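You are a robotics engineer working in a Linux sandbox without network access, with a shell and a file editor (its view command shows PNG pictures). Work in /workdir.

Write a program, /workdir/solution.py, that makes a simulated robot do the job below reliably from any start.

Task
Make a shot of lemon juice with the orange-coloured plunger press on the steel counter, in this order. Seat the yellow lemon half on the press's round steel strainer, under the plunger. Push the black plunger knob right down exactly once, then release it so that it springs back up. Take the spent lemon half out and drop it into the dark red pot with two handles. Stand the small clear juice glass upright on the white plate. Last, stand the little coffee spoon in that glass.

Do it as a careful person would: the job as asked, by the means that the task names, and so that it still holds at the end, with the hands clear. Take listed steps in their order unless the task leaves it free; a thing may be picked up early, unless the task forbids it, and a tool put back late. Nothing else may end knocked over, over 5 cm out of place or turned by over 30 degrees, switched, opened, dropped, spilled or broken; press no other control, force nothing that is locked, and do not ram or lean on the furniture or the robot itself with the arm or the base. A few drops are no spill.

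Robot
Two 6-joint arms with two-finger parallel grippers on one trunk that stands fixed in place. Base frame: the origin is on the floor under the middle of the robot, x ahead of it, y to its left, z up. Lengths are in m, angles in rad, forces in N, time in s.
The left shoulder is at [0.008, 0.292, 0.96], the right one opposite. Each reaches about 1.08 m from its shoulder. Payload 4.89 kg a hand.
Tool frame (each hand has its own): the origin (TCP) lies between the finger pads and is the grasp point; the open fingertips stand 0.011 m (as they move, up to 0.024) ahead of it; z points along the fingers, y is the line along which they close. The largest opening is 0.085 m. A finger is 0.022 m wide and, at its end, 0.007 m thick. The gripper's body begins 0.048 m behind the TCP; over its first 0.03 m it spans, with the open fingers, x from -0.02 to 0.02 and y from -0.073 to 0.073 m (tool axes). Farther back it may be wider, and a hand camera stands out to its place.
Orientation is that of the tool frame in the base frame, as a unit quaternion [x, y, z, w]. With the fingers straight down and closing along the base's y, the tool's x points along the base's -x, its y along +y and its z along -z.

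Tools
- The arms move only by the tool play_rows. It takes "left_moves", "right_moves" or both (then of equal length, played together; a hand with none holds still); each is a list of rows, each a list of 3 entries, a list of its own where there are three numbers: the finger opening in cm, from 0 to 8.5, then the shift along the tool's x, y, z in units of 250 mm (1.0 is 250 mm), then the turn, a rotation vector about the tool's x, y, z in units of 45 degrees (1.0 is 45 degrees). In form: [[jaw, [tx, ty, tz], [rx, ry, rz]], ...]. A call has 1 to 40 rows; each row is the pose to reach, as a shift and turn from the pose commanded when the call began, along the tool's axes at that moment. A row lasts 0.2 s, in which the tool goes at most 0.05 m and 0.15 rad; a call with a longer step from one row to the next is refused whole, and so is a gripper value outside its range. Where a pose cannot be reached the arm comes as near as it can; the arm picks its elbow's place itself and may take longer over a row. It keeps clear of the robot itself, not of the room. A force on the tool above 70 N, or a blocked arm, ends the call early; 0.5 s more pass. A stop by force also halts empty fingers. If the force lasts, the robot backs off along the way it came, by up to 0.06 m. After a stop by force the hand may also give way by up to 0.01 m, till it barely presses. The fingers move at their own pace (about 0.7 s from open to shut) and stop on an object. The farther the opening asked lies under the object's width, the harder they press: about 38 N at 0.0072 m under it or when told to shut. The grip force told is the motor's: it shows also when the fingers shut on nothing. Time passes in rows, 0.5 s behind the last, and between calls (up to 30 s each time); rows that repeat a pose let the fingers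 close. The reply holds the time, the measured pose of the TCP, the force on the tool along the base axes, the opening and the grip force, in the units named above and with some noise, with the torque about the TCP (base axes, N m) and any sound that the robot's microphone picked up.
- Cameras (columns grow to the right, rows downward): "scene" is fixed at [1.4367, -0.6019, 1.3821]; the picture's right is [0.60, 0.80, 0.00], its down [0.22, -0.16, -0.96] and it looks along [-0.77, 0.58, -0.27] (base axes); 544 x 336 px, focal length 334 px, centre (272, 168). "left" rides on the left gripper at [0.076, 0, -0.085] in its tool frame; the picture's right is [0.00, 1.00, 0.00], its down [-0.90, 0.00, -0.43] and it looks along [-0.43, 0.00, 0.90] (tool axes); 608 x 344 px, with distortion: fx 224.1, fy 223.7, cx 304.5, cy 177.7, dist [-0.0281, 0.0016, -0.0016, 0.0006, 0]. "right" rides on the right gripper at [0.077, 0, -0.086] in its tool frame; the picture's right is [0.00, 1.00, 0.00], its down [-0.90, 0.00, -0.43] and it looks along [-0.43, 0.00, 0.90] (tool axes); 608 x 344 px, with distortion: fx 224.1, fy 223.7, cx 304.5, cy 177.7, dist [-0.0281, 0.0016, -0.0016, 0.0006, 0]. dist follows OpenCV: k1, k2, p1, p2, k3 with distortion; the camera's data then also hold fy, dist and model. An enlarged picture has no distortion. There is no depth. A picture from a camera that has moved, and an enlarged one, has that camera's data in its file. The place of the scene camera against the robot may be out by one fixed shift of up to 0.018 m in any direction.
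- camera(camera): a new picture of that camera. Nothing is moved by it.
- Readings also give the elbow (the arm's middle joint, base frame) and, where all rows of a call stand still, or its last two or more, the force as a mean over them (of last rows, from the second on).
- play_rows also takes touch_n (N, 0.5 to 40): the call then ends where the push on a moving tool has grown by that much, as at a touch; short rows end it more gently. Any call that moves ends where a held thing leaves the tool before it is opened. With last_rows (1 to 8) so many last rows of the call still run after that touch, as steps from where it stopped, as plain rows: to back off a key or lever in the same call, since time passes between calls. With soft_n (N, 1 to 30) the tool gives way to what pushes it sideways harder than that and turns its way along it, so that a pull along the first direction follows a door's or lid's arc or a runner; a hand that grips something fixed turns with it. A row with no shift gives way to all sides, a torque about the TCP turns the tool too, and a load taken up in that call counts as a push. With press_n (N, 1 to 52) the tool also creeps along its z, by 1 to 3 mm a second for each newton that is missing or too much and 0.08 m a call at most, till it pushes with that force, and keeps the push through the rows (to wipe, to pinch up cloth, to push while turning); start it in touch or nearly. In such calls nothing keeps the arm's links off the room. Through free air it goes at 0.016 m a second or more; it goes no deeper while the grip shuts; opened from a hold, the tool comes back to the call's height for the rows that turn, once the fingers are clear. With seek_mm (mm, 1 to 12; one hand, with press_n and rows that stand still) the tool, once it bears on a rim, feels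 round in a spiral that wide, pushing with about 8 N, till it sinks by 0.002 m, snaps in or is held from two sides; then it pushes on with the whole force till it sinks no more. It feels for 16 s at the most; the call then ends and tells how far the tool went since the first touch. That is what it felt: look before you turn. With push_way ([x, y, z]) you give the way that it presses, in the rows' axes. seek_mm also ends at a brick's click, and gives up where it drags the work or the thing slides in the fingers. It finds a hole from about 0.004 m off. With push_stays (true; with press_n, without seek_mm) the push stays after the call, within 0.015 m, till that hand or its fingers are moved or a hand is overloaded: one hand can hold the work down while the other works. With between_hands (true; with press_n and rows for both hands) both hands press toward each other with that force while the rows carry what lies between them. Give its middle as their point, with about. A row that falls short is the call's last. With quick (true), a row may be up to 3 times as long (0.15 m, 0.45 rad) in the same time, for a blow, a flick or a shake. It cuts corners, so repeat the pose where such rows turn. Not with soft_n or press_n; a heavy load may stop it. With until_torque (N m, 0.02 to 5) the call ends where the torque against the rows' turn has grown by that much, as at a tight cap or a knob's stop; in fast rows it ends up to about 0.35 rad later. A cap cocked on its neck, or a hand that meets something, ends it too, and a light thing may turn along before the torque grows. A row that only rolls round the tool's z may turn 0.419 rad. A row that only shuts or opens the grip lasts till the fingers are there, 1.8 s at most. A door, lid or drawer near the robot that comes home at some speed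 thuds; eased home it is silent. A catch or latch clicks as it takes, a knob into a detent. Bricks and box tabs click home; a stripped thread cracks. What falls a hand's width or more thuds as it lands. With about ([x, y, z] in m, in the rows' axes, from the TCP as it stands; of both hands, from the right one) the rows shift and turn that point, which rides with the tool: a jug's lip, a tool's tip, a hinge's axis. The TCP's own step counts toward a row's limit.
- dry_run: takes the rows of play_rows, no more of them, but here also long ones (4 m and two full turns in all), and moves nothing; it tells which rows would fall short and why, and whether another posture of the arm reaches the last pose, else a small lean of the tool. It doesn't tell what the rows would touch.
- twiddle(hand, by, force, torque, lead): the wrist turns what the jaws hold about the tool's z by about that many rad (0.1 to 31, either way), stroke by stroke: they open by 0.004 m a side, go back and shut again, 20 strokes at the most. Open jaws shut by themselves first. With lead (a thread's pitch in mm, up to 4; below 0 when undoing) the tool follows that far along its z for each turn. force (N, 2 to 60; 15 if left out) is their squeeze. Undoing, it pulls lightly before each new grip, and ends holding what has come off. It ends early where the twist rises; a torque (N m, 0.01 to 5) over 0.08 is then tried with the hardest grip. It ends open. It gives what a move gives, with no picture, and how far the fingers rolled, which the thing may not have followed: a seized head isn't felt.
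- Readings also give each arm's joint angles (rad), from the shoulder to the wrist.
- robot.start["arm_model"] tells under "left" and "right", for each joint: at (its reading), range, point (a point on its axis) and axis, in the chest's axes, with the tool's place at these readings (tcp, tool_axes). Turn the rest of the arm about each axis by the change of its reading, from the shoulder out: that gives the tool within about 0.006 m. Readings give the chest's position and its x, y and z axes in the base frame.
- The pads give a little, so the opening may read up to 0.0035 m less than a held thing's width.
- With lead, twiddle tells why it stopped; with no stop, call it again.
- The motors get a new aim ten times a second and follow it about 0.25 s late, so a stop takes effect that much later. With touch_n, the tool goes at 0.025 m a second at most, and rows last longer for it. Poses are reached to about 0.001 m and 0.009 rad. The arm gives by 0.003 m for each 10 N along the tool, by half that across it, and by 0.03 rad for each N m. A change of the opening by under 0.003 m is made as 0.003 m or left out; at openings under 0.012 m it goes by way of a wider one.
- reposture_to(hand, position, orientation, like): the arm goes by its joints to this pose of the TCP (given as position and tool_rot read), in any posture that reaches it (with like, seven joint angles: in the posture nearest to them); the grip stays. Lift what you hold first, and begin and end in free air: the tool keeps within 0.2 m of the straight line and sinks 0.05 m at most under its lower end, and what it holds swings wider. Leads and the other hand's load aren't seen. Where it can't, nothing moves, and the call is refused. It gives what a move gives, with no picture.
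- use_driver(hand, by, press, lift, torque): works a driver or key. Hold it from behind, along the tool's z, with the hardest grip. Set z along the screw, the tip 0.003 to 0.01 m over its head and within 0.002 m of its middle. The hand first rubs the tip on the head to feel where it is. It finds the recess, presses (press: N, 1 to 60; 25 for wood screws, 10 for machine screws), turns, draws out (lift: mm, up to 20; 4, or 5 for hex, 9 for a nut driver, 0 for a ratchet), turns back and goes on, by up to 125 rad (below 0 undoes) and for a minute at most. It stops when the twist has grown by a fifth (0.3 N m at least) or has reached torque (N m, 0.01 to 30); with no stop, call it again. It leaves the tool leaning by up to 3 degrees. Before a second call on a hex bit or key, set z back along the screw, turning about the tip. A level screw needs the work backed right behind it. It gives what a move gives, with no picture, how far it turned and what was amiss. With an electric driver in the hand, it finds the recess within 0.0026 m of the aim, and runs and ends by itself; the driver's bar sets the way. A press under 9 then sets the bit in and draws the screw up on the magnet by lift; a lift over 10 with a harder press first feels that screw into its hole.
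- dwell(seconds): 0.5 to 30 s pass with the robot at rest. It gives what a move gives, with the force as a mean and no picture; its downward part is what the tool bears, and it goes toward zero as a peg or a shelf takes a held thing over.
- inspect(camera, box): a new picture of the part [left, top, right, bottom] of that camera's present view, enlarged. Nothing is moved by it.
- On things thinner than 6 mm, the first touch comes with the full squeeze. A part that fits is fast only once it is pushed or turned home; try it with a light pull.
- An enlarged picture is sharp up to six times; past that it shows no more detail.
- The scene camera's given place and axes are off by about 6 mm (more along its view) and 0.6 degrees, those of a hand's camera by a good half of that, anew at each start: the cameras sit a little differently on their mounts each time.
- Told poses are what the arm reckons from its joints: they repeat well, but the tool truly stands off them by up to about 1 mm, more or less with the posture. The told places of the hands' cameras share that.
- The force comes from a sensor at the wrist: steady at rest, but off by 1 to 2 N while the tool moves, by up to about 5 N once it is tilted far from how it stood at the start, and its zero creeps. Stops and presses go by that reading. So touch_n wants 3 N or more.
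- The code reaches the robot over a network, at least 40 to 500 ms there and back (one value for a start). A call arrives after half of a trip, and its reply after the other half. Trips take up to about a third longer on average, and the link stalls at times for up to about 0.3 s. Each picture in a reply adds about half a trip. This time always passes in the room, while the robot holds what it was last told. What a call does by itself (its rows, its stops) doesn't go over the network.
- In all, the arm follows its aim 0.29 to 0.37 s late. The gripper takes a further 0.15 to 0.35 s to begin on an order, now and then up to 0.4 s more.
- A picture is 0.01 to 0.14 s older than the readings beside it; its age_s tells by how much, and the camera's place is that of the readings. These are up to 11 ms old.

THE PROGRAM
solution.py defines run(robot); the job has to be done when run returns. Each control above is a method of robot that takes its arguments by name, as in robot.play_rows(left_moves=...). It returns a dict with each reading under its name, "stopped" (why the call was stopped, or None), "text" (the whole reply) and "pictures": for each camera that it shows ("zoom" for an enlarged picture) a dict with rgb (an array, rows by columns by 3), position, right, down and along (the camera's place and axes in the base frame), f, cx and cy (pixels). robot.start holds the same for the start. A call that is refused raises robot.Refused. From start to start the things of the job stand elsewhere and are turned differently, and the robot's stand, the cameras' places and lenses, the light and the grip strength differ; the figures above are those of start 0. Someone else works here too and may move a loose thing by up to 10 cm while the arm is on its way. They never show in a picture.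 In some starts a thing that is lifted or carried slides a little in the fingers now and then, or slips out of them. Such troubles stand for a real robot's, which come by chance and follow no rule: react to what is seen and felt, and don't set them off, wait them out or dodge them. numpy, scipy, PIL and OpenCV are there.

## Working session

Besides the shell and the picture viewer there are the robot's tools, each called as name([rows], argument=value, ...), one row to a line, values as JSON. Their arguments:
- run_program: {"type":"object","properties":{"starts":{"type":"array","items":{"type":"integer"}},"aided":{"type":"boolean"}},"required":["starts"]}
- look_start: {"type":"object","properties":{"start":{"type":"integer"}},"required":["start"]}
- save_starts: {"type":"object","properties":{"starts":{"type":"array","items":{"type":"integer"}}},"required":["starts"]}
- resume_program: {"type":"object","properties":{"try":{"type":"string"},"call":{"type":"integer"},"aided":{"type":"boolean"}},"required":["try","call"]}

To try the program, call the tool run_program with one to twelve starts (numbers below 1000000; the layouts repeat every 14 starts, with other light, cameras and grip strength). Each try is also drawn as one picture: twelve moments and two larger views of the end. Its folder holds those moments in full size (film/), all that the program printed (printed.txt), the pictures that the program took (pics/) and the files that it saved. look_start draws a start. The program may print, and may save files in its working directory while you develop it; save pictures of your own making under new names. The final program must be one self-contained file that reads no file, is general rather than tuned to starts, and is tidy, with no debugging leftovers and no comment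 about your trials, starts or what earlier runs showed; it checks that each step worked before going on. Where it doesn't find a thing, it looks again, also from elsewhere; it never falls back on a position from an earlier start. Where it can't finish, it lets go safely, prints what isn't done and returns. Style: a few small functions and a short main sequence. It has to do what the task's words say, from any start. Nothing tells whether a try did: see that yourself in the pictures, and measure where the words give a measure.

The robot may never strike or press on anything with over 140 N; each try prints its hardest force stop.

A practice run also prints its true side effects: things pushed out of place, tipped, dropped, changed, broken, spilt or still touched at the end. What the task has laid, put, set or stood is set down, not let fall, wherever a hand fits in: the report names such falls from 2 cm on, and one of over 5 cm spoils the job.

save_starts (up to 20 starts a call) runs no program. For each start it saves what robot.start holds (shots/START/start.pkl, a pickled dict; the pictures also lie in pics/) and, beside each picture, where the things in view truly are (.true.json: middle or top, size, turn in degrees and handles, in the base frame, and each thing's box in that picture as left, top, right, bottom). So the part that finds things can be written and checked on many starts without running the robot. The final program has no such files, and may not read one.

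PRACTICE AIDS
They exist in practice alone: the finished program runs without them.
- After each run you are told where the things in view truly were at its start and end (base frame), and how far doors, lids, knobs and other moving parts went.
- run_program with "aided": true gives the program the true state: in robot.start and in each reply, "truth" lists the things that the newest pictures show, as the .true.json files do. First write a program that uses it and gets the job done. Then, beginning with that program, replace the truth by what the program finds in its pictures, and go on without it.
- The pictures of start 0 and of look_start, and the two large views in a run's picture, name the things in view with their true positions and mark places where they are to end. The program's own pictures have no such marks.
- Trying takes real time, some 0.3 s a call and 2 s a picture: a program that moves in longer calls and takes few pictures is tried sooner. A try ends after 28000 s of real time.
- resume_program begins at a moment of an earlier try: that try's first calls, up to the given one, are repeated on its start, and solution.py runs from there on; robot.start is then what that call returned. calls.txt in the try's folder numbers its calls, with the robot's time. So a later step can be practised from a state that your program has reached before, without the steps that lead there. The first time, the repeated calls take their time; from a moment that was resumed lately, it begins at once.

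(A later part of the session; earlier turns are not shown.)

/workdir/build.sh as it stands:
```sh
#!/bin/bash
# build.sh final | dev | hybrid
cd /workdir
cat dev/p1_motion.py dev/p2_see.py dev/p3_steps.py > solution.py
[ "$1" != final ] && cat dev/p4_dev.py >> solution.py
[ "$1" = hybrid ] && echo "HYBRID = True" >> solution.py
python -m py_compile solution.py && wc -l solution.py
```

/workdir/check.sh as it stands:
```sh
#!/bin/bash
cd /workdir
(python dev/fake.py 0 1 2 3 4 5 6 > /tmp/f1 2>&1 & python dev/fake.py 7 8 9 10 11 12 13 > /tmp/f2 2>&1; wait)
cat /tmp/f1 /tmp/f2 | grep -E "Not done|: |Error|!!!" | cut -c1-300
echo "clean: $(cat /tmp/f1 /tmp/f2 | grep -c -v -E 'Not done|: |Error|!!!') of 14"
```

```bash
cd /workdir && cat dev/p3_steps.py
```

```text
# ---------------------------------------------------------------- both arms and what they know

class Cell:
    def __init__(self, robot):
        self.robot, self.places, self.pushed = robot, {}, False
        self.arms = Arm(robot, 'right'), Arm(robot, 'left')

    def other(self, arm):
        return self.arms[arm is self.arms[0]]

    def nearer(self, spot):
        return self.arms[int(spot[1] > 0.05)]

    def best(self, way, choices, outline, flips=(False,), but=None, dislike=lambda arm, *choice: 0):
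        """The arm, posture and choice whose way, a list of poses, has the least risk and strain."""
        places = {name: place for name, place in self.places.items() if name != but}
        plans = []
        for arm, flipped, choice in product([arm for arm in self.arms if arm.holds()] or self.arms, flips, choices):
            poses = way(*choice)
            angles = [arm.inverse(pose, flipped) for pose in poses]
            if all(q is not None for q in angles):
                _, _, bend, _, turn, roll = np.abs(angles).T
                cost = np.mean(0.3 * (turn - np.pi / 2) ** 2 + 0.3 / bend + 0.01 * roll) + 0.2 * flipped
                cost += risk(arm, flipped, poses[:1] + route(poses, 0.04, 0.3), places, outline) + dislike(arm, *choice)
                plans.append((cost, arm, flipped, choice))
        cost, *plan = min(plans, key=lambda plan: plan[0], default=[np.inf])
        if cost == np.inf:
            raise Trouble('there is no clear way to reach it')
        return plan

    def travel(self, arm, pose):
        """Go through free air by the joints, drawing the arm in if the direct way is not clear."""
        goal = arm.inverse(pose, arm.flipped)
        if goal is None:
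            raise Trouble('a pose is out of reach')
        ways = [arm.swing(*stations, goal) for stations in (
            [], [drawn_in(goal)], [drawn_in(arm.q)], [drawn_in(arm.q), drawn_in(goal)])]
        costs = [0.01 * len(way) + risk(arm, arm.flipped, way[1:-1] or way, self.places, hand_outline(arm.jaw)) for way in ways]
        if min(costs) == np.inf:
            raise Trouble('the way is not clear')
        arm.play(ways[np.argmin(costs)])
        arm.go(pose)

    def park(self, arm, flipped=False):
        """Stand in front of the counter with the camera on it."""
        arm.prepare(OPEN)
        if not arm.is_parked():
            self.travel(arm, arm.rest(arm.flipped))
        if arm.flipped != flipped:
            arm.flip()

    def bring(self, arm, flipped, pose, jaw=OPEN):
        self.park(self.other(arm))
        if arm.flipped != flipped:
            self.park(arm, flipped)
        arm.prepare(jaw)
        self.travel(arm, pose)
        arm.calibrate()

    def watcher(self, spot):
        """The arm on the spot's side, parked."""
        self.park(self.nearer(spot))
        return self.nearer(spot)

    def view(self, spot, elevation, away):
        """Point a camera at the spot from close by; returns that arm."""
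        def way(azimuth, camera):
            R = aim(azimuth, elevation - camera * 15 * DEG, camera)
            return [(spot[:3] - away * aim(azimuth, elevation)[:, 2] - R @ EYE, R)]

        choices = list(product((0, -20 * DEG, 20 * DEG), (-1, 1)))
        arm, flipped, choice = self.best(way, choices, WHOLE_HAND, dislike=lambda arm, azimuth, camera: camera < 0)
        self.bring(arm, flipped, way(*choice)[0])
        return arm

    def sees(self, name, views, reach=0.13):
        """Look for a thing in each view, an arm and a spot, and note the best match; from afar only a clear change counts."""
        finds = [(*FINDERS[name](arm.picture(spot, reach), spot[:3], reach, self.places), arm) for arm, spot in views]
        score, place, arm = max(finds, key=lambda find: find[0])
        sight, change = place[:3] - arm.p, (place - self.places.get(name, 0))[:3]
        if score > 1 and not (arm.is_parked() and np.linalg.norm(np.cross(sight, change)) < 0.015 * np.linalg.norm(sight)
                              and abs(change[2]) < 0.05):
            self.places[name] = place
        return score > 1

    def look(self, name, arm, needed=True):
        """Find a thing anew with this arm's camera or else the other's; tells how far it is from its last place."""
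        before = self.places[name]
        if not any(self.sees(name, [(eyes, before)]) for eyes in (arm, self.other(arm))) and needed:
            raise Trouble(f'the {name} is not where it was')
        return apart(self.places[name], before)

    def search(self, name):
        """Find a thing near its last place, else anywhere on the counter, else from closer by."""
        known = [self.places[name]] if name in self.places else []
        middle = at(self.places.get('press', 0.9 * AHEAD) - 0.05 * AHEAD, COUNTER)
        spots = [middle + [0, y, 0] for y in (-0.55, -0.25, 0.05, 0.35)]
        if known and self.sees(name, ((self.watcher(spot), spot) for spot in known)):
            return
        if self.sees(name, ((self.watcher(spot), spot) for spot in spots), 0.2):
            return
        likely = [self.places[home] for thing, home in (('lemon', 'pot'), ('glass', 'press')) if thing == name]
        for spot, (elevation, away) in product(known + likely + spots[::-1], ((70 * DEG, 0.4), (35 * DEG, 0.3))):
            with suppress(Trouble):
                if self.sees(name, [(self.view(spot, elevation, away), spot)], 0.2):
                    return
        raise Trouble(f'the {name} cannot be found')

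    def reach(self, name, way, choices, outline, **preferences):
        """Go to the first pose of the best way and look from there, until the thing lies as the way expects."""
        for _ in range(3):
            arm, flipped, choice = self.best(way, choices, outline, but=name, **preferences)
            self.bring(arm, flipped, way(*choice)[0])
            if self.look(name, arm) < 0.015:
                return arm, choice
            self.look('plate', self.other(arm), needed=False)
        raise Trouble(f'the {name} does not stay in one place')

    def hover(self, arm, pose, name, eyes, step):
        """Carry what is held to a pose that depends on where a thing is, until a new look finds the thing unmoved."""
        for _ in range(3):
            arm.go(pose(), step=step)
            if self.look(name, eyes, needed=False) < 0.015:
                break
        arm.go(pose(), step=step)

    def back_away(self, arm):
        """Draw the hand back along its fingers or toward the shoulder, whichever keeps it clearer, as far as the arm can follow."""
        def way(direction):
            poses = route([(arm.p, arm.R), (arm.p + 0.1 * direction, arm.R)], 0.005, 1)
            return list(takewhile(lambda pose: arm.inverse(pose, arm.flipped) is not None, poses))

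        inward = heading(bearing(SHOULDER * arm.mirror - arm.p))
        ways = [way(direction) for direction in (0.1 * UP - arm.R[:, 2], 0.1 * UP + inward, 0.7 * (UP + inward))]
        arm.play(min(filter(None, ways), default=[], key=lambda way: risk(
            arm, arm.flipped, way, self.places, WHOLE_HAND, np.inf) / len(way) ** 2), touch_n=10)

    def let_go(self):
        """Take whatever is held back to where it was picked up, open the hands, back away and park."""
        for arm in self.arms:
            if arm.holds():
                arm.go(*arm.carried[::-1], step=0.02)
            if arm.p[0] > 0.52:
                arm.grip(OPEN)
                self.back_away(arm)
            self.park(arm)


# ---------------------------------------------------------------- handling the glass

def glass_path(start, end, press):
    """Places of the glass's foot: it passes under the funnel from the front, between the bolts, and over the plate's rim."""
    high, sliding = PLATE_RIM + 0.025, at(press, BASE_TOP + 0.002)

    def exit_from(place):
        if apart(place, press) < 0.06:
            return [at(place, sliding[2]), sliding - 0.055 * AHEAD, at(press - 0.115 * AHEAD, high)]
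        between = heading(bearing(place - press)) - AHEAD
        return [at(place, high), at(press + 0.14 * heading(bearing(between)), high)]

    if max(apart(start, press), apart(end, press)) < 0.06:
        return [start, at(start, sliding[2]), at(end, sliding[2]), end]
    return [start, *exit_from(start), *exit_from(end)[::-1], end]


def carry_glass(cell, goal, height):
    """Take the glass by its sides and stand it on the middle of the press's base or of the plate."""
    def way(azimuth, pitch, turn):
        feet = glass_path(cell.places['glass'], at(cell.places[goal], height), cell.places['press'])
        turns = [0] * (len(feet) - 2) + [turn] * 2
        poses = [(foot + 0.066 * UP - 0.008 * heading(azimuth + t), aim(azimuth + t, pitch)) for foot, t in zip(feet, turns)]
        return [moved(poses[0], -0.11 * heading(azimuth)), *poses, moved(poses[-1], 0.005 * UP - 0.08 * heading(azimuth + turn))]

    turns = (0,) if goal == 'press' else (0, -25 * DEG, 25 * DEG)
    choices = list(product(AZIMUTHS, (8 * DEG, 15 * DEG, 28 * DEG), turns))
    arm, choice = cell.reach('glass', way, choices, WHOLE_HAND, flips=(True, False))
    ready, grasp, *_ = way(*choice)
    arm.go(moved(grasp, 0.5 * (ready[0] - grasp[0])))
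    if not cell.sees('glass', [(arm, cell.places['glass'])], 0.008):
        raise Trouble('the glass has been moved')
    _, grasp, *path, _, _ = way(*choice)
    arm.creep(grasp, slack=0.006)
    arm.grip(0.04)
    if not arm.holds(0.052):
        raise Trouble('the glass is not in the fingers')
    width = arm.width

    def risen(pose):
        """The tapered glass spreads the fingers if it slides down in them; the hand rises by as much."""
        return moved(pose, (arm.width - width > 0.0008) * (arm.width - width) / (2 * GLASS_TAPER) * UP)

    arm.creep(*path[:3])
    for pose in route(path[2:], 0.08, 1):
        arm.go(risen(pose), step=0.012)
    if goal == 'plate':
        cell.hover(arm, lambda: risen(way(*choice)[-3]), 'plate', cell.other(arm), 0.01)
    stand, away = way(*choice)[-2:]
    if not arm.go(moved(stand, -0.008 * UP), step=0.002, touch_n=4) or arm.p[2] > risen(stand)[0][2] + 0.013:
        raise Trouble(f'the glass does not come to stand on the {goal}')
    arm.grip(OPEN)
    cell.places['glass'] = at(cell.places[goal], height)
    arm.go(away, step=0.015)
    cell.look('glass', arm)


# ---------------------------------------------------------------- handling the lemon

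def lemon_poses(place, azimuth):
    """Poses before, over and at a lemon; the fingertips' low corners pinch it at its cut edge."""
    on_strainer = place[2] > GRATE - 0.01
    pitch, beyond, above = (31 * DEG, 0.0035, 0.002) if on_strainer else (37 * DEG, 0.002, 0.001)
    R, ahead = aim(azimuth, pitch), heading(azimuth)
    pinch = place + beyond * ahead + above * UP - R @ [-0.011, 0, tip_reach(2 * LEMON_R)], R
    if on_strainer:
        return [moved(pinch, 0.016 * UP - 0.115 * ahead), moved(pinch, 0.016 * UP - 0.004 * ahead), pinch]
    return [moved(pinch, 0.08 * UP - 0.04 * ahead), moved(pinch, 0.035 * UP), pinch]


def take_lemon(cell, ends):
    """Pick the lemon up so that the hand can go on to one of the ends; returns the arm and the end's azimuth."""
    def way(azimuth, last):
        before, over, pinch = lemon_poses(cell.places['lemon'], azimuth)
        end = ends(last)
        return [before, over, pinch, over, before, (at(before[0], max(before[0][2], end[0][0][2])), before[1]), *end]

    def under_fingers(arm, azimuth, last):
        tips = cell.places['lemon'] + grid((-0.012, 0.004, 2), (-0.046, 0.046, 2), (0, 0, 1)) @ Rot.from_rotvec(-azimuth * UP).as_matrix()
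        return 100 * max(0, ground(tips, cell.places)[:, 2].max() - cell.places['lemon'][2] - 0.003)

    choices = [(first, last) for first, last in product(AZIMUTHS, AZIMUTHS) if abs(first - last) < 65 * DEG]
    arm, choice = cell.reach('lemon', way, choices, WITHOUT_FINGERS, dislike=under_fingers)
    before, over, pinch, _, _, raised, *_ = way(*choice)
    arm.jaw = 0.074
    arm.go(moved(over, 0.4 * (before[0] - over[0])), step=0.015)
    arm.creep(over)
    if arm.go(pinch, step=0.003, touch_n=3) and arm.p[2] > pinch[0][2] + 0.001:
        arm.shift(0.002 * UP)
        arm.grip(0.062)
        arm.go(pinch, step=0.002, touch_n=3)
    for jaw in (0.02, 0.02) if cell.pushed else (0.046, 0.042, 0.038):
        arm.grip(jaw)
        if arm.squeeze > 17:
            break
    if not arm.holds(0.025):
        raise Trouble('the lemon is not in the fingers')
    arm.go(over, step=0.006)
    arm.go(before, raised, step=0.02)
    return arm, choice[1]


# ---------------------------------------------------------------- handling the plunger and the spoon

def bear_down(cell, arm, bottom):
    """Push the knob down, easing sideways with it, until the hand is at the bottom or bears as much as the wrist allows."""
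    free = arm.force
    if not arm.shift(-0.04 * UP, step=0.003, touch_n=3):
        raise Trouble('the knob was not met')
    cell.pushed = True
    arm.shift(-0.058 * UP, step=0.008)
    for _ in range(20):
        if np.linalg.norm(arm.force) > 62.5 or arm.p[2] < bottom:
            break
        further = min(0.008, (66 - arm.force[2]) / 2500, 0.002 + 2 * (arm.p[2] - bottom))
        arm.shift(0.0003 * (arm.force - free) * [1, 1, 0] - further * UP, step=0.002)
    arm.read(cell.robot.dwell(seconds=1.5))


def take_spoon(cell):
    """Pinch the handle near its end from above, or else another part; returns the arm and, in its tool frame, the tip and direction."""
    def spot_on(part):
        return ground(cell.places['spoon'][:3] + part * heading(cell.places['spoon'][3]), cell.places)

    def way(camera, tilt, part):
        spot, shoulder = spot_on(part), SHOULDER * cell.nearer(cell.places['plate']).mirror
        outward, far = heading(bearing(spot - shoulder)), apart(spot, shoulder)
        lean, back = np.clip((far - 0.87) / 0.22, 0, 0.5), np.clip(far - 0.78, 0, 0.1)
        R = Rot.from_rotvec(lean * np.cross(outward, UP)).as_matrix() @ aim(cell.places['spoon'][3], 90 * DEG - tilt, camera)
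        pinch = spot - tip_reach(0.02) * R[:, 2] + 0.012 * np.hypot(*R[:2, 2]) * UP, R
        aside = 0.12 * UP if apart(spot, cell.places['glass']) < 0.14 else 0.06 * UP - 0.025 * outward
        return [moved(pinch, aside), moved(pinch, 0.04 * UP), pinch, moved(pinch, 0.14 * UP - back * outward)]

    def awkward(arm, camera, tilt, part):
        slope = ground(spot_on(part) + 0.02 * AROUND, cell.places)[:, 2].max() - spot_on(part)[2]
        return 6 * abs(tilt) + 5 * (part > parts[0]) + (part == 0) + 1000 * slope + 2 * (arm is not cell.nearer(cell.places['plate']))

    parts = -0.076, -0.055, 0
    choices = list(product((1, -1), np.arange(-30, 31, 15) * DEG, parts))
    arm, choice = cell.reach('spoon', way, choices, WITHOUT_FINGERS, dislike=awkward)
    ready, over, pinch, raised = way(*choice)
    width = 2 * np.interp(choice[2], *SPOON_SHAPE[:2])
    arm.grip(width + 0.03)
    arm.go(over, step=0.015)
    arm.creep(moved(pinch, 0.006 * UP), slack=0.01)
    arm.go(moved(pinch, -0.004 * UP), step=0.001, touch_n=3)
    arm.shift(0.001 * UP)
    arm.grip(width + 0.008)
    arm.go(moved(pinch, -0.004 * UP), step=0.001, touch_n=3)
    arm.grip(0.0)
    if not arm.holds():
        raise Trouble('the spoon is not in the fingers')
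    spoon, along = cell.places['spoon'][:3], heading(cell.places['spoon'][3])
    tip, along = arm.R.T @ (spoon + SPOON_TIP * along + 0.005 * UP - arm.p), arm.R.T @ along
    arm.go(over, ready, raised, step=0.015)
    return arm, tip, along


def lay_spoon_in_the_clear(cell, arm, tip, along):
    """Lay the held spoon across the counter in front of the press."""
    def way(side, before, height):
        R = aim(side * 90 * DEG, np.arccos(along[2]), np.sign(along[0]))
        lying = at(cell.places['press'] - before * AHEAD, COUNTER) + (SPOON_TIP - SPOON_MIDDLE) * R @ along - R @ tip, R
        return [moved(lying, height * UP), lying]

    choices = list(product((1, -1), (0.17, 0.2), (0.12, 0.06)))
    _, flipped, choice = cell.best(way, choices, WITHOUT_FINGERS, dislike=lambda arm, side, before, height: 30 * (before - height))
    above, lying = way(*choice)
    cell.bring(arm, flipped, above)
    arm.go(lying, step=0.004, touch_n=3)
    arm.grip(0.04)
    cell.places['spoon'] = np.r_[at(arm.p + arm.R @ (tip - SPOON_TIP * along), COUNTER), bearing(arm.R @ along)]
    arm.go(above, step=0.02)


# ---------------------------------------------------------------- the steps

def find_the_press(cell):
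    for arm in cell.arms:
        cell.park(arm)
        arm.calibrate()
    for name in ('press', 'plate', 'pot'):
        cell.search(name)
    close = cell.view(cell.places['press'], 45 * DEG, 0.3)
    cell.look('press', close)
    press = cell.places['press']
    cell.sees('glass', [(close, press)])
    cell.park(close)
    for arm in cell.arms:
        score, seen = find_press(arm.picture(press), press, 0.04, cell.places)
        if score > 1:
            arm.align(seen, press)


def put_the_glass_under_the_spout(cell):
    cell.search('glass')
    if apart(cell.places['glass'], cell.places['press']) > 0.014:
        carry_glass(cell, 'press', BASE_TOP)
    if apart(cell.places['glass'], cell.places['press']) > 0.014:
        raise Trouble('the glass stands beside the spout')


def lemon_is_seated(cell):
    return np.linalg.norm(cell.places['lemon'] - at(cell.places['press'], GRATE)) < 0.011


def seat_the_lemon(cell):
    def ends(azimuth):
        return lemon_poses(at(cell.places['press'], GRATE), azimuth)

    cell.search('lemon')
    if lemon_is_seated(cell):
        return
    arm, azimuth = take_lemon(cell, ends)
    before, over, seat = ends(azimuth)
    arm.go(before, moved(over, 0.4 * (before[0] - over[0])), step=0.025)
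    arm.creep(over)
    arm.go(seat, step=0.0015, touch_n=3)
    arm.grip(0.074)
    cell.places['lemon'] = at(cell.places['press'], GRATE)
    arm.go(moved(over, 0.15 * (before[0] - over[0])), before, step=0.015)
    cell.look('lemon', arm)
    if not lemon_is_seated(cell):
        raise Trouble('the lemon does not lie on the middle of the strainer')


def push_the_plunger_once(cell):
    def way(azimuth):
        R = aim(azimuth, 15 * DEG, -1)
        over = at(cell.places['press'], KNOB_TOP + 0.025) - R @ [0.011, 0, tip_reach(0)], R
        return [moved(over, -0.1 * heading(azimuth)), over, moved(over, -0.13 * UP)]

    if cell.pushed:
        return
    put_the_glass_under_the_spout(cell)
    seat_the_lemon(cell)
    arm, flipped, choice = cell.best(way, [(azimuth,) for azimuth in AZIMUTHS], WITHOUT_FINGERS)
    ready, over, _ = way(*choice)
    cell.bring(arm, flipped, ready, 0.0)
    arm.go(over)
    try:
        if max(cell.look(name, cell.other(arm)) for name in ('lemon', 'glass')) > 0.015:
            raise Trouble('the lemon or the glass has been moved')
        bear_down(cell, arm, over[0][2] - 0.025 - STROKE)
    finally:
        arm.shift(0.6 * (over[0][2] - arm.p[2]) * UP, step=0.01)
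        arm.go(over, ready, step=0.015)


def see_the_juice_and_the_plunger_up(cell):
    """The lemon shows again only if the plunger's cup has risen off it."""
    cell.search('glass')
    if not any(has_juice(arm.picture(cell.places['glass']), cell.places['glass']) for arm in cell.arms):
        raise Trouble('there is no juice in the glass')
    cell.search('lemon')


def drop_the_lemon_into_the_pot(cell):
    def ends(azimuth):
        inside = at(cell.places['pot'], COUNTER + 0.062) + 0.03 * heading(azimuth), aim(azimuth, 65 * DEG)
        return [moved(inside, 0.125 * UP - 0.01 * heading(azimuth)), inside]

    cell.search('lemon')
    if apart(cell.places['lemon'], cell.places['pot']) > POT_R:
        arm, azimuth = take_lemon(cell, ends)
        cell.hover(arm, lambda: ends(azimuth)[0], 'pot', arm, 0.025)
        above, inside = ends(azimuth)
        arm.creep(inside, slack=0.05)
        arm.grip(0.074)
        cell.places['lemon'] = cell.places['pot']
        arm.go(above, step=0.025)
        cell.look('lemon', arm)
        cell.look('pot', arm)
    if apart(cell.places['lemon'], cell.places['pot']) > POT_R:
        raise Trouble('the lemon is not in the pot')
    del cell.places['lemon']


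def glass_is_on_the_plate(cell):
    return apart(cell.places['glass'], cell.places['plate']) < 0.035


def stand_the_glass_on_the_plate(cell):
    cell.search('glass')
    if not glass_is_on_the_plate(cell):
        carry_glass(cell, 'plate', PLATE_FLOOR)
    if not glass_is_on_the_plate(cell):
        raise Trouble('the glass does not stand on the plate')


def spoon_is_in(cell):
    def shows(picture):
        return handle_shows(picture, find_glass(picture, cell.places['glass'], 0.02, cell.places)[1])

    cell.search('glass')
    return glass_is_on_the_plate(cell) and np.mean([shows(arm.picture(cell.places['glass'])) for arm in cell.arms]) > 0.42


def free_the_spoon(cell):
    """If the spoon lies on the plate, the glass waits under the spout while the spoon is taken off."""
    cell.search('spoon')
    if apart(cell.places['spoon'][:3] + SPOON_MIDDLE * heading(cell.places['spoon'][3]), cell.places['plate']) < PLATE_R + 0.015:
        put_the_glass_under_the_spout(cell)
        lay_spoon_in_the_clear(cell, *take_spoon(cell))


def stand_the_spoon_in_the_glass(cell):
    def way(azimuth):
        R = aim(azimuth, np.arcsin(along[2]) + 20 * DEG, -np.sign(along[0]))
        stand = cell.places['glass'] + GLASS_FLOOR * UP - 0.012 * heading(azimuth) - R @ tip, R
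        over = moved(stand, 0.135 * UP + 0.006 * heading(azimuth))
        return [over, moved(over, -0.04 * UP), stand, moved(stand, 0.04 * UP - 0.08 * heading(azimuth))]

    if 'spoon' in cell.places and spoon_is_in(cell):
        return
    free_the_spoon(cell)
    stand_the_glass_on_the_plate(cell)
    arm, tip, along = take_spoon(cell)
    below_fingers = tip @ along - tip_reach(0.01) * along[2]
    try:
        _, flipped, (azimuth,) = cell.best(way, [(azimuth,) for azimuth in AZIMUTHS if below_fingers > 0.085], WITHOUT_FINGERS)
    except Trouble:
        lay_spoon_in_the_clear(cell, arm, tip, along)
        raise Trouble('the spoon has to be taken another way') from None
    cell.bring(arm, flipped, way(azimuth)[0])
    cell.hover(arm, lambda: way(azimuth)[0], 'glass', cell.other(arm), 0.02)
    if not glass_is_on_the_plate(cell):
        raise Trouble('the glass has been moved')
    _, mouth, stand, away = way(azimuth)
    arm.go(mouth, step=0.015)
    arm.go(moved(stand, -0.003 * UP), step=0.003, touch_n=3)
    if arm.p[2] > stand[0][2] + 0.015:
        raise Trouble('the spoon does not go into the glass')
    arm.grip(0.02)
    arm.go(away, step=0.015)
    cell.park(arm)
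    if not spoon_is_in(cell):
        raise Trouble('the spoon does not stand in the glass')


def attempt(cell, step):
    """Try a step a few times, each time from the parking places and with a new look at what stands in the way."""
    for _ in range(7):
        try:
            cell.let_go()
            if step is not find_the_press:
                cell.search('plate')
                cell.search('pot')
            step(cell)
            for arm in cell.arms:
                cell.park(arm)
            return True
        except (Trouble, cell.robot.Refused) as trouble:
            print(f"{step.__name__.replace('_', ' ')}: {trouble}")
    return False


def run(robot):
    cell = Cell(robot)
    steps = [find_the_press, put_the_glass_under_the_spout, seat_the_lemon, push_the_plunger_once, see_the_juice_and_the_plunger_up,
             drop_the_lemon_into_the_pot, stand_the_glass_on_the_plate, stand_the_spoon_in_the_glass]
    while steps and attempt(cell, steps[0]):
        steps.pop(0)
    for step in steps:
        print('Not done:', step.__name__.replace('_', ' '))
    with suppress(Trouble, robot.Refused):
        cell.let_go()
```

```bash
cd /workdir && ./build.sh dev && time ./check.sh; cat dev/p4_dev.py
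```

```text
1168 solution.py
clean: 14 of 14


# ---------------------------------------------------------------- development wrapper: logs against the truth
import pickle
NAMES = {'press': 'citrus press strainer', 'pot': 'enamel pot', 'plate': 'serving platter', 'lemon': 'lemon half',
         'glass': 'small glass', 'spoon': 'coffee spoon'}
TRUTH, LAST, COUNT, HYBRID, DUMP = {}, {}, [0], False, True
_rows, _zoom, _best, _attempt, _calibrate, _align = Arm.rows, Arm.zoom, Cell.best, attempt, Arm.calibrate, Arm.align


def log(*words):
    print(*words, file=open('log.txt', 'a') if DUMP else None)


def true_place(name):
    t = TRUTH.get(NAMES[name])
    if t is None:
        return None
    if name == 'spoon':
        return np.r_[at(t['centre'], t['foot_top_z'][0]) + 0.04 * heading(t['yaw'] * DEG), t['yaw'] * DEG]
    return at(t['top'], BASE_TOP) if name == 'press' else at(t['centre'], t['foot_top_z'][0])


def dump(label, **more):
    COUNT[0] += 1
    if DUMP:
        arm = LAST['arm']
        pickle.dump(dict(pic=LAST['data'], truth=dict(TRUTH), seen=LAST['seen'], p=arm.p, R=arm.R, width=arm.width, side=arm.side, label=label,
                         mount=(arm.eye_turn @ (EYE + arm.eye_shift), EYE_AXES @ arm.eye_turn.T), **more), open(f'{COUNT[0]:03d}_{label}.pkl', 'wb'))


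def rows(arm, poses, **options):
    reply = _rows(arm, poses, **options)
    log(f"  t={reply['t']:.1f} {arm.side[0]} p={arm.p.round(4)} err={((arm.p - poses[-1][0]) * 1000).round(1)} F={arm.force.round(1)} w={arm.width} g={arm.squeeze}",
          options or '', (reply['stopped'] or '')[:90], [l for l in reply['text'].split('\n') if 'heard' in l or 'out of reach' in l] or '')
    return reply


def zoom(arm, box):
    reply = arm.robot.inspect(camera=arm.side, box=np.ravel(box).astype(int).tolist())
    for t in ([] if TRUTH else arm.robot.start.get('truth', [])) + reply.get('truth', []):
        TRUTH[t['name']] = t
    LAST.update(arm=arm, data=reply['pictures']['zoom'], seen=[t['name'] for t in reply.get('truth', [])])
    return reply['pictures']['zoom']


def logged(name, find):
    def finder(picture, spot, reach, places):
        score, place = find(picture, spot, reach, places)
        dump(name, spot=spot, reach=reach, places=dict(places), result=(score, place))
        true, note = true_place(name), ''
        if true is not None:
            there = NAMES[name] in LAST['seen'] and np.abs(true[:2] - spot[:2]).max() < reach
            error = np.linalg.norm((place - true)[:3])
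            if name == 'spoon' and np.cos(place[3] - true[3]) < 0.97:
                error += 0.1
            limit = 0.006 + 0.025 * np.linalg.norm(picture.eye - true[:3])
            note = 'WRONG' if score > 1 and error > limit else 'MISSED' if there and score <= 1 else ''
            tilt = TRUTH[NAMES[name]].get('tilt')
            note = f"err={((place - true)[:3] * 1000).round(1) if error < 0.2 else ''} {'tilt %s' % tilt if tilt else ''} {note}"
        log(f'PIC {COUNT[0]} {name} {LAST["arm"].side[0]} rng={np.linalg.norm(picture.eye - place[:3]):.2f} score={score:.2f} at={place.round(3)}', note)
        if HYBRID and ('WRONG' in note or 'MISSED' in note):
            return (1.5, true) if there else (0, place)
        return score, place
    return finder


def checked(label, check):
    def checker(picture, glass):
        result = check(picture, glass)
        dump(label, spot=glass, result=result)
        log(f'PIC {COUNT[0]} {label} {LAST["arm"].side[0]}', result)
        return result
    return checker


def best(cell, way, choices, outline, flips=(False,), but=None, **more):
    arm, flipped, choice = _best(cell, way, choices, outline, flips, but, **more)
    places, poses = {name: place for name, place in cell.places.items() if name != but}, way(*choice)
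    poses = poses[:1] + route(poses, 0.04, 0.3)
    log('plan', arm.side, flipped, np.round(np.array(choice) / DEG).astype(int), 'gaps',
          distance(np.vstack([p + outline @ R.T for p, R in poses]), places).min().round(3),
          (distance(np.vstack([arm.forward(arm.inverse(pose, flipped))[2] for pose in poses]), places).min() - 0.055).round(3))
    return arm, flipped, choice


def calibrate(arm):
    if arm.width > OPEN - 0.001:
        _calibrate(arm)
        dump('fingers')
        log(f'PIC {COUNT[0]} fingers {arm.side[0]} trust={arm.eye_trust:.2f}', (1000 * EYE_AXES @ arm.eye_shift).round(1))


def align(arm, seen, known):
    _align(arm, seen, known)
    log('align', arm.side, (Rot.from_matrix(arm.eye_turn).as_rotvec() / DEG).round(2))


def attempt(cell, step):
    log('==', step.__name__)
    return _attempt(cell, step)


Arm.rows, Arm.zoom, Cell.best, Arm.calibrate, Arm.align = rows, zoom, best, calibrate, align
FINDERS = {name: logged(name, find) for name, find in FINDERS.items()}
find_press, has_juice, handle_shows = FINDERS['press'], checked('juice', has_juice), checked('stood', handle_shows)
real	0m35.463s
user	1m9.064s
sys	0m0.107s
```

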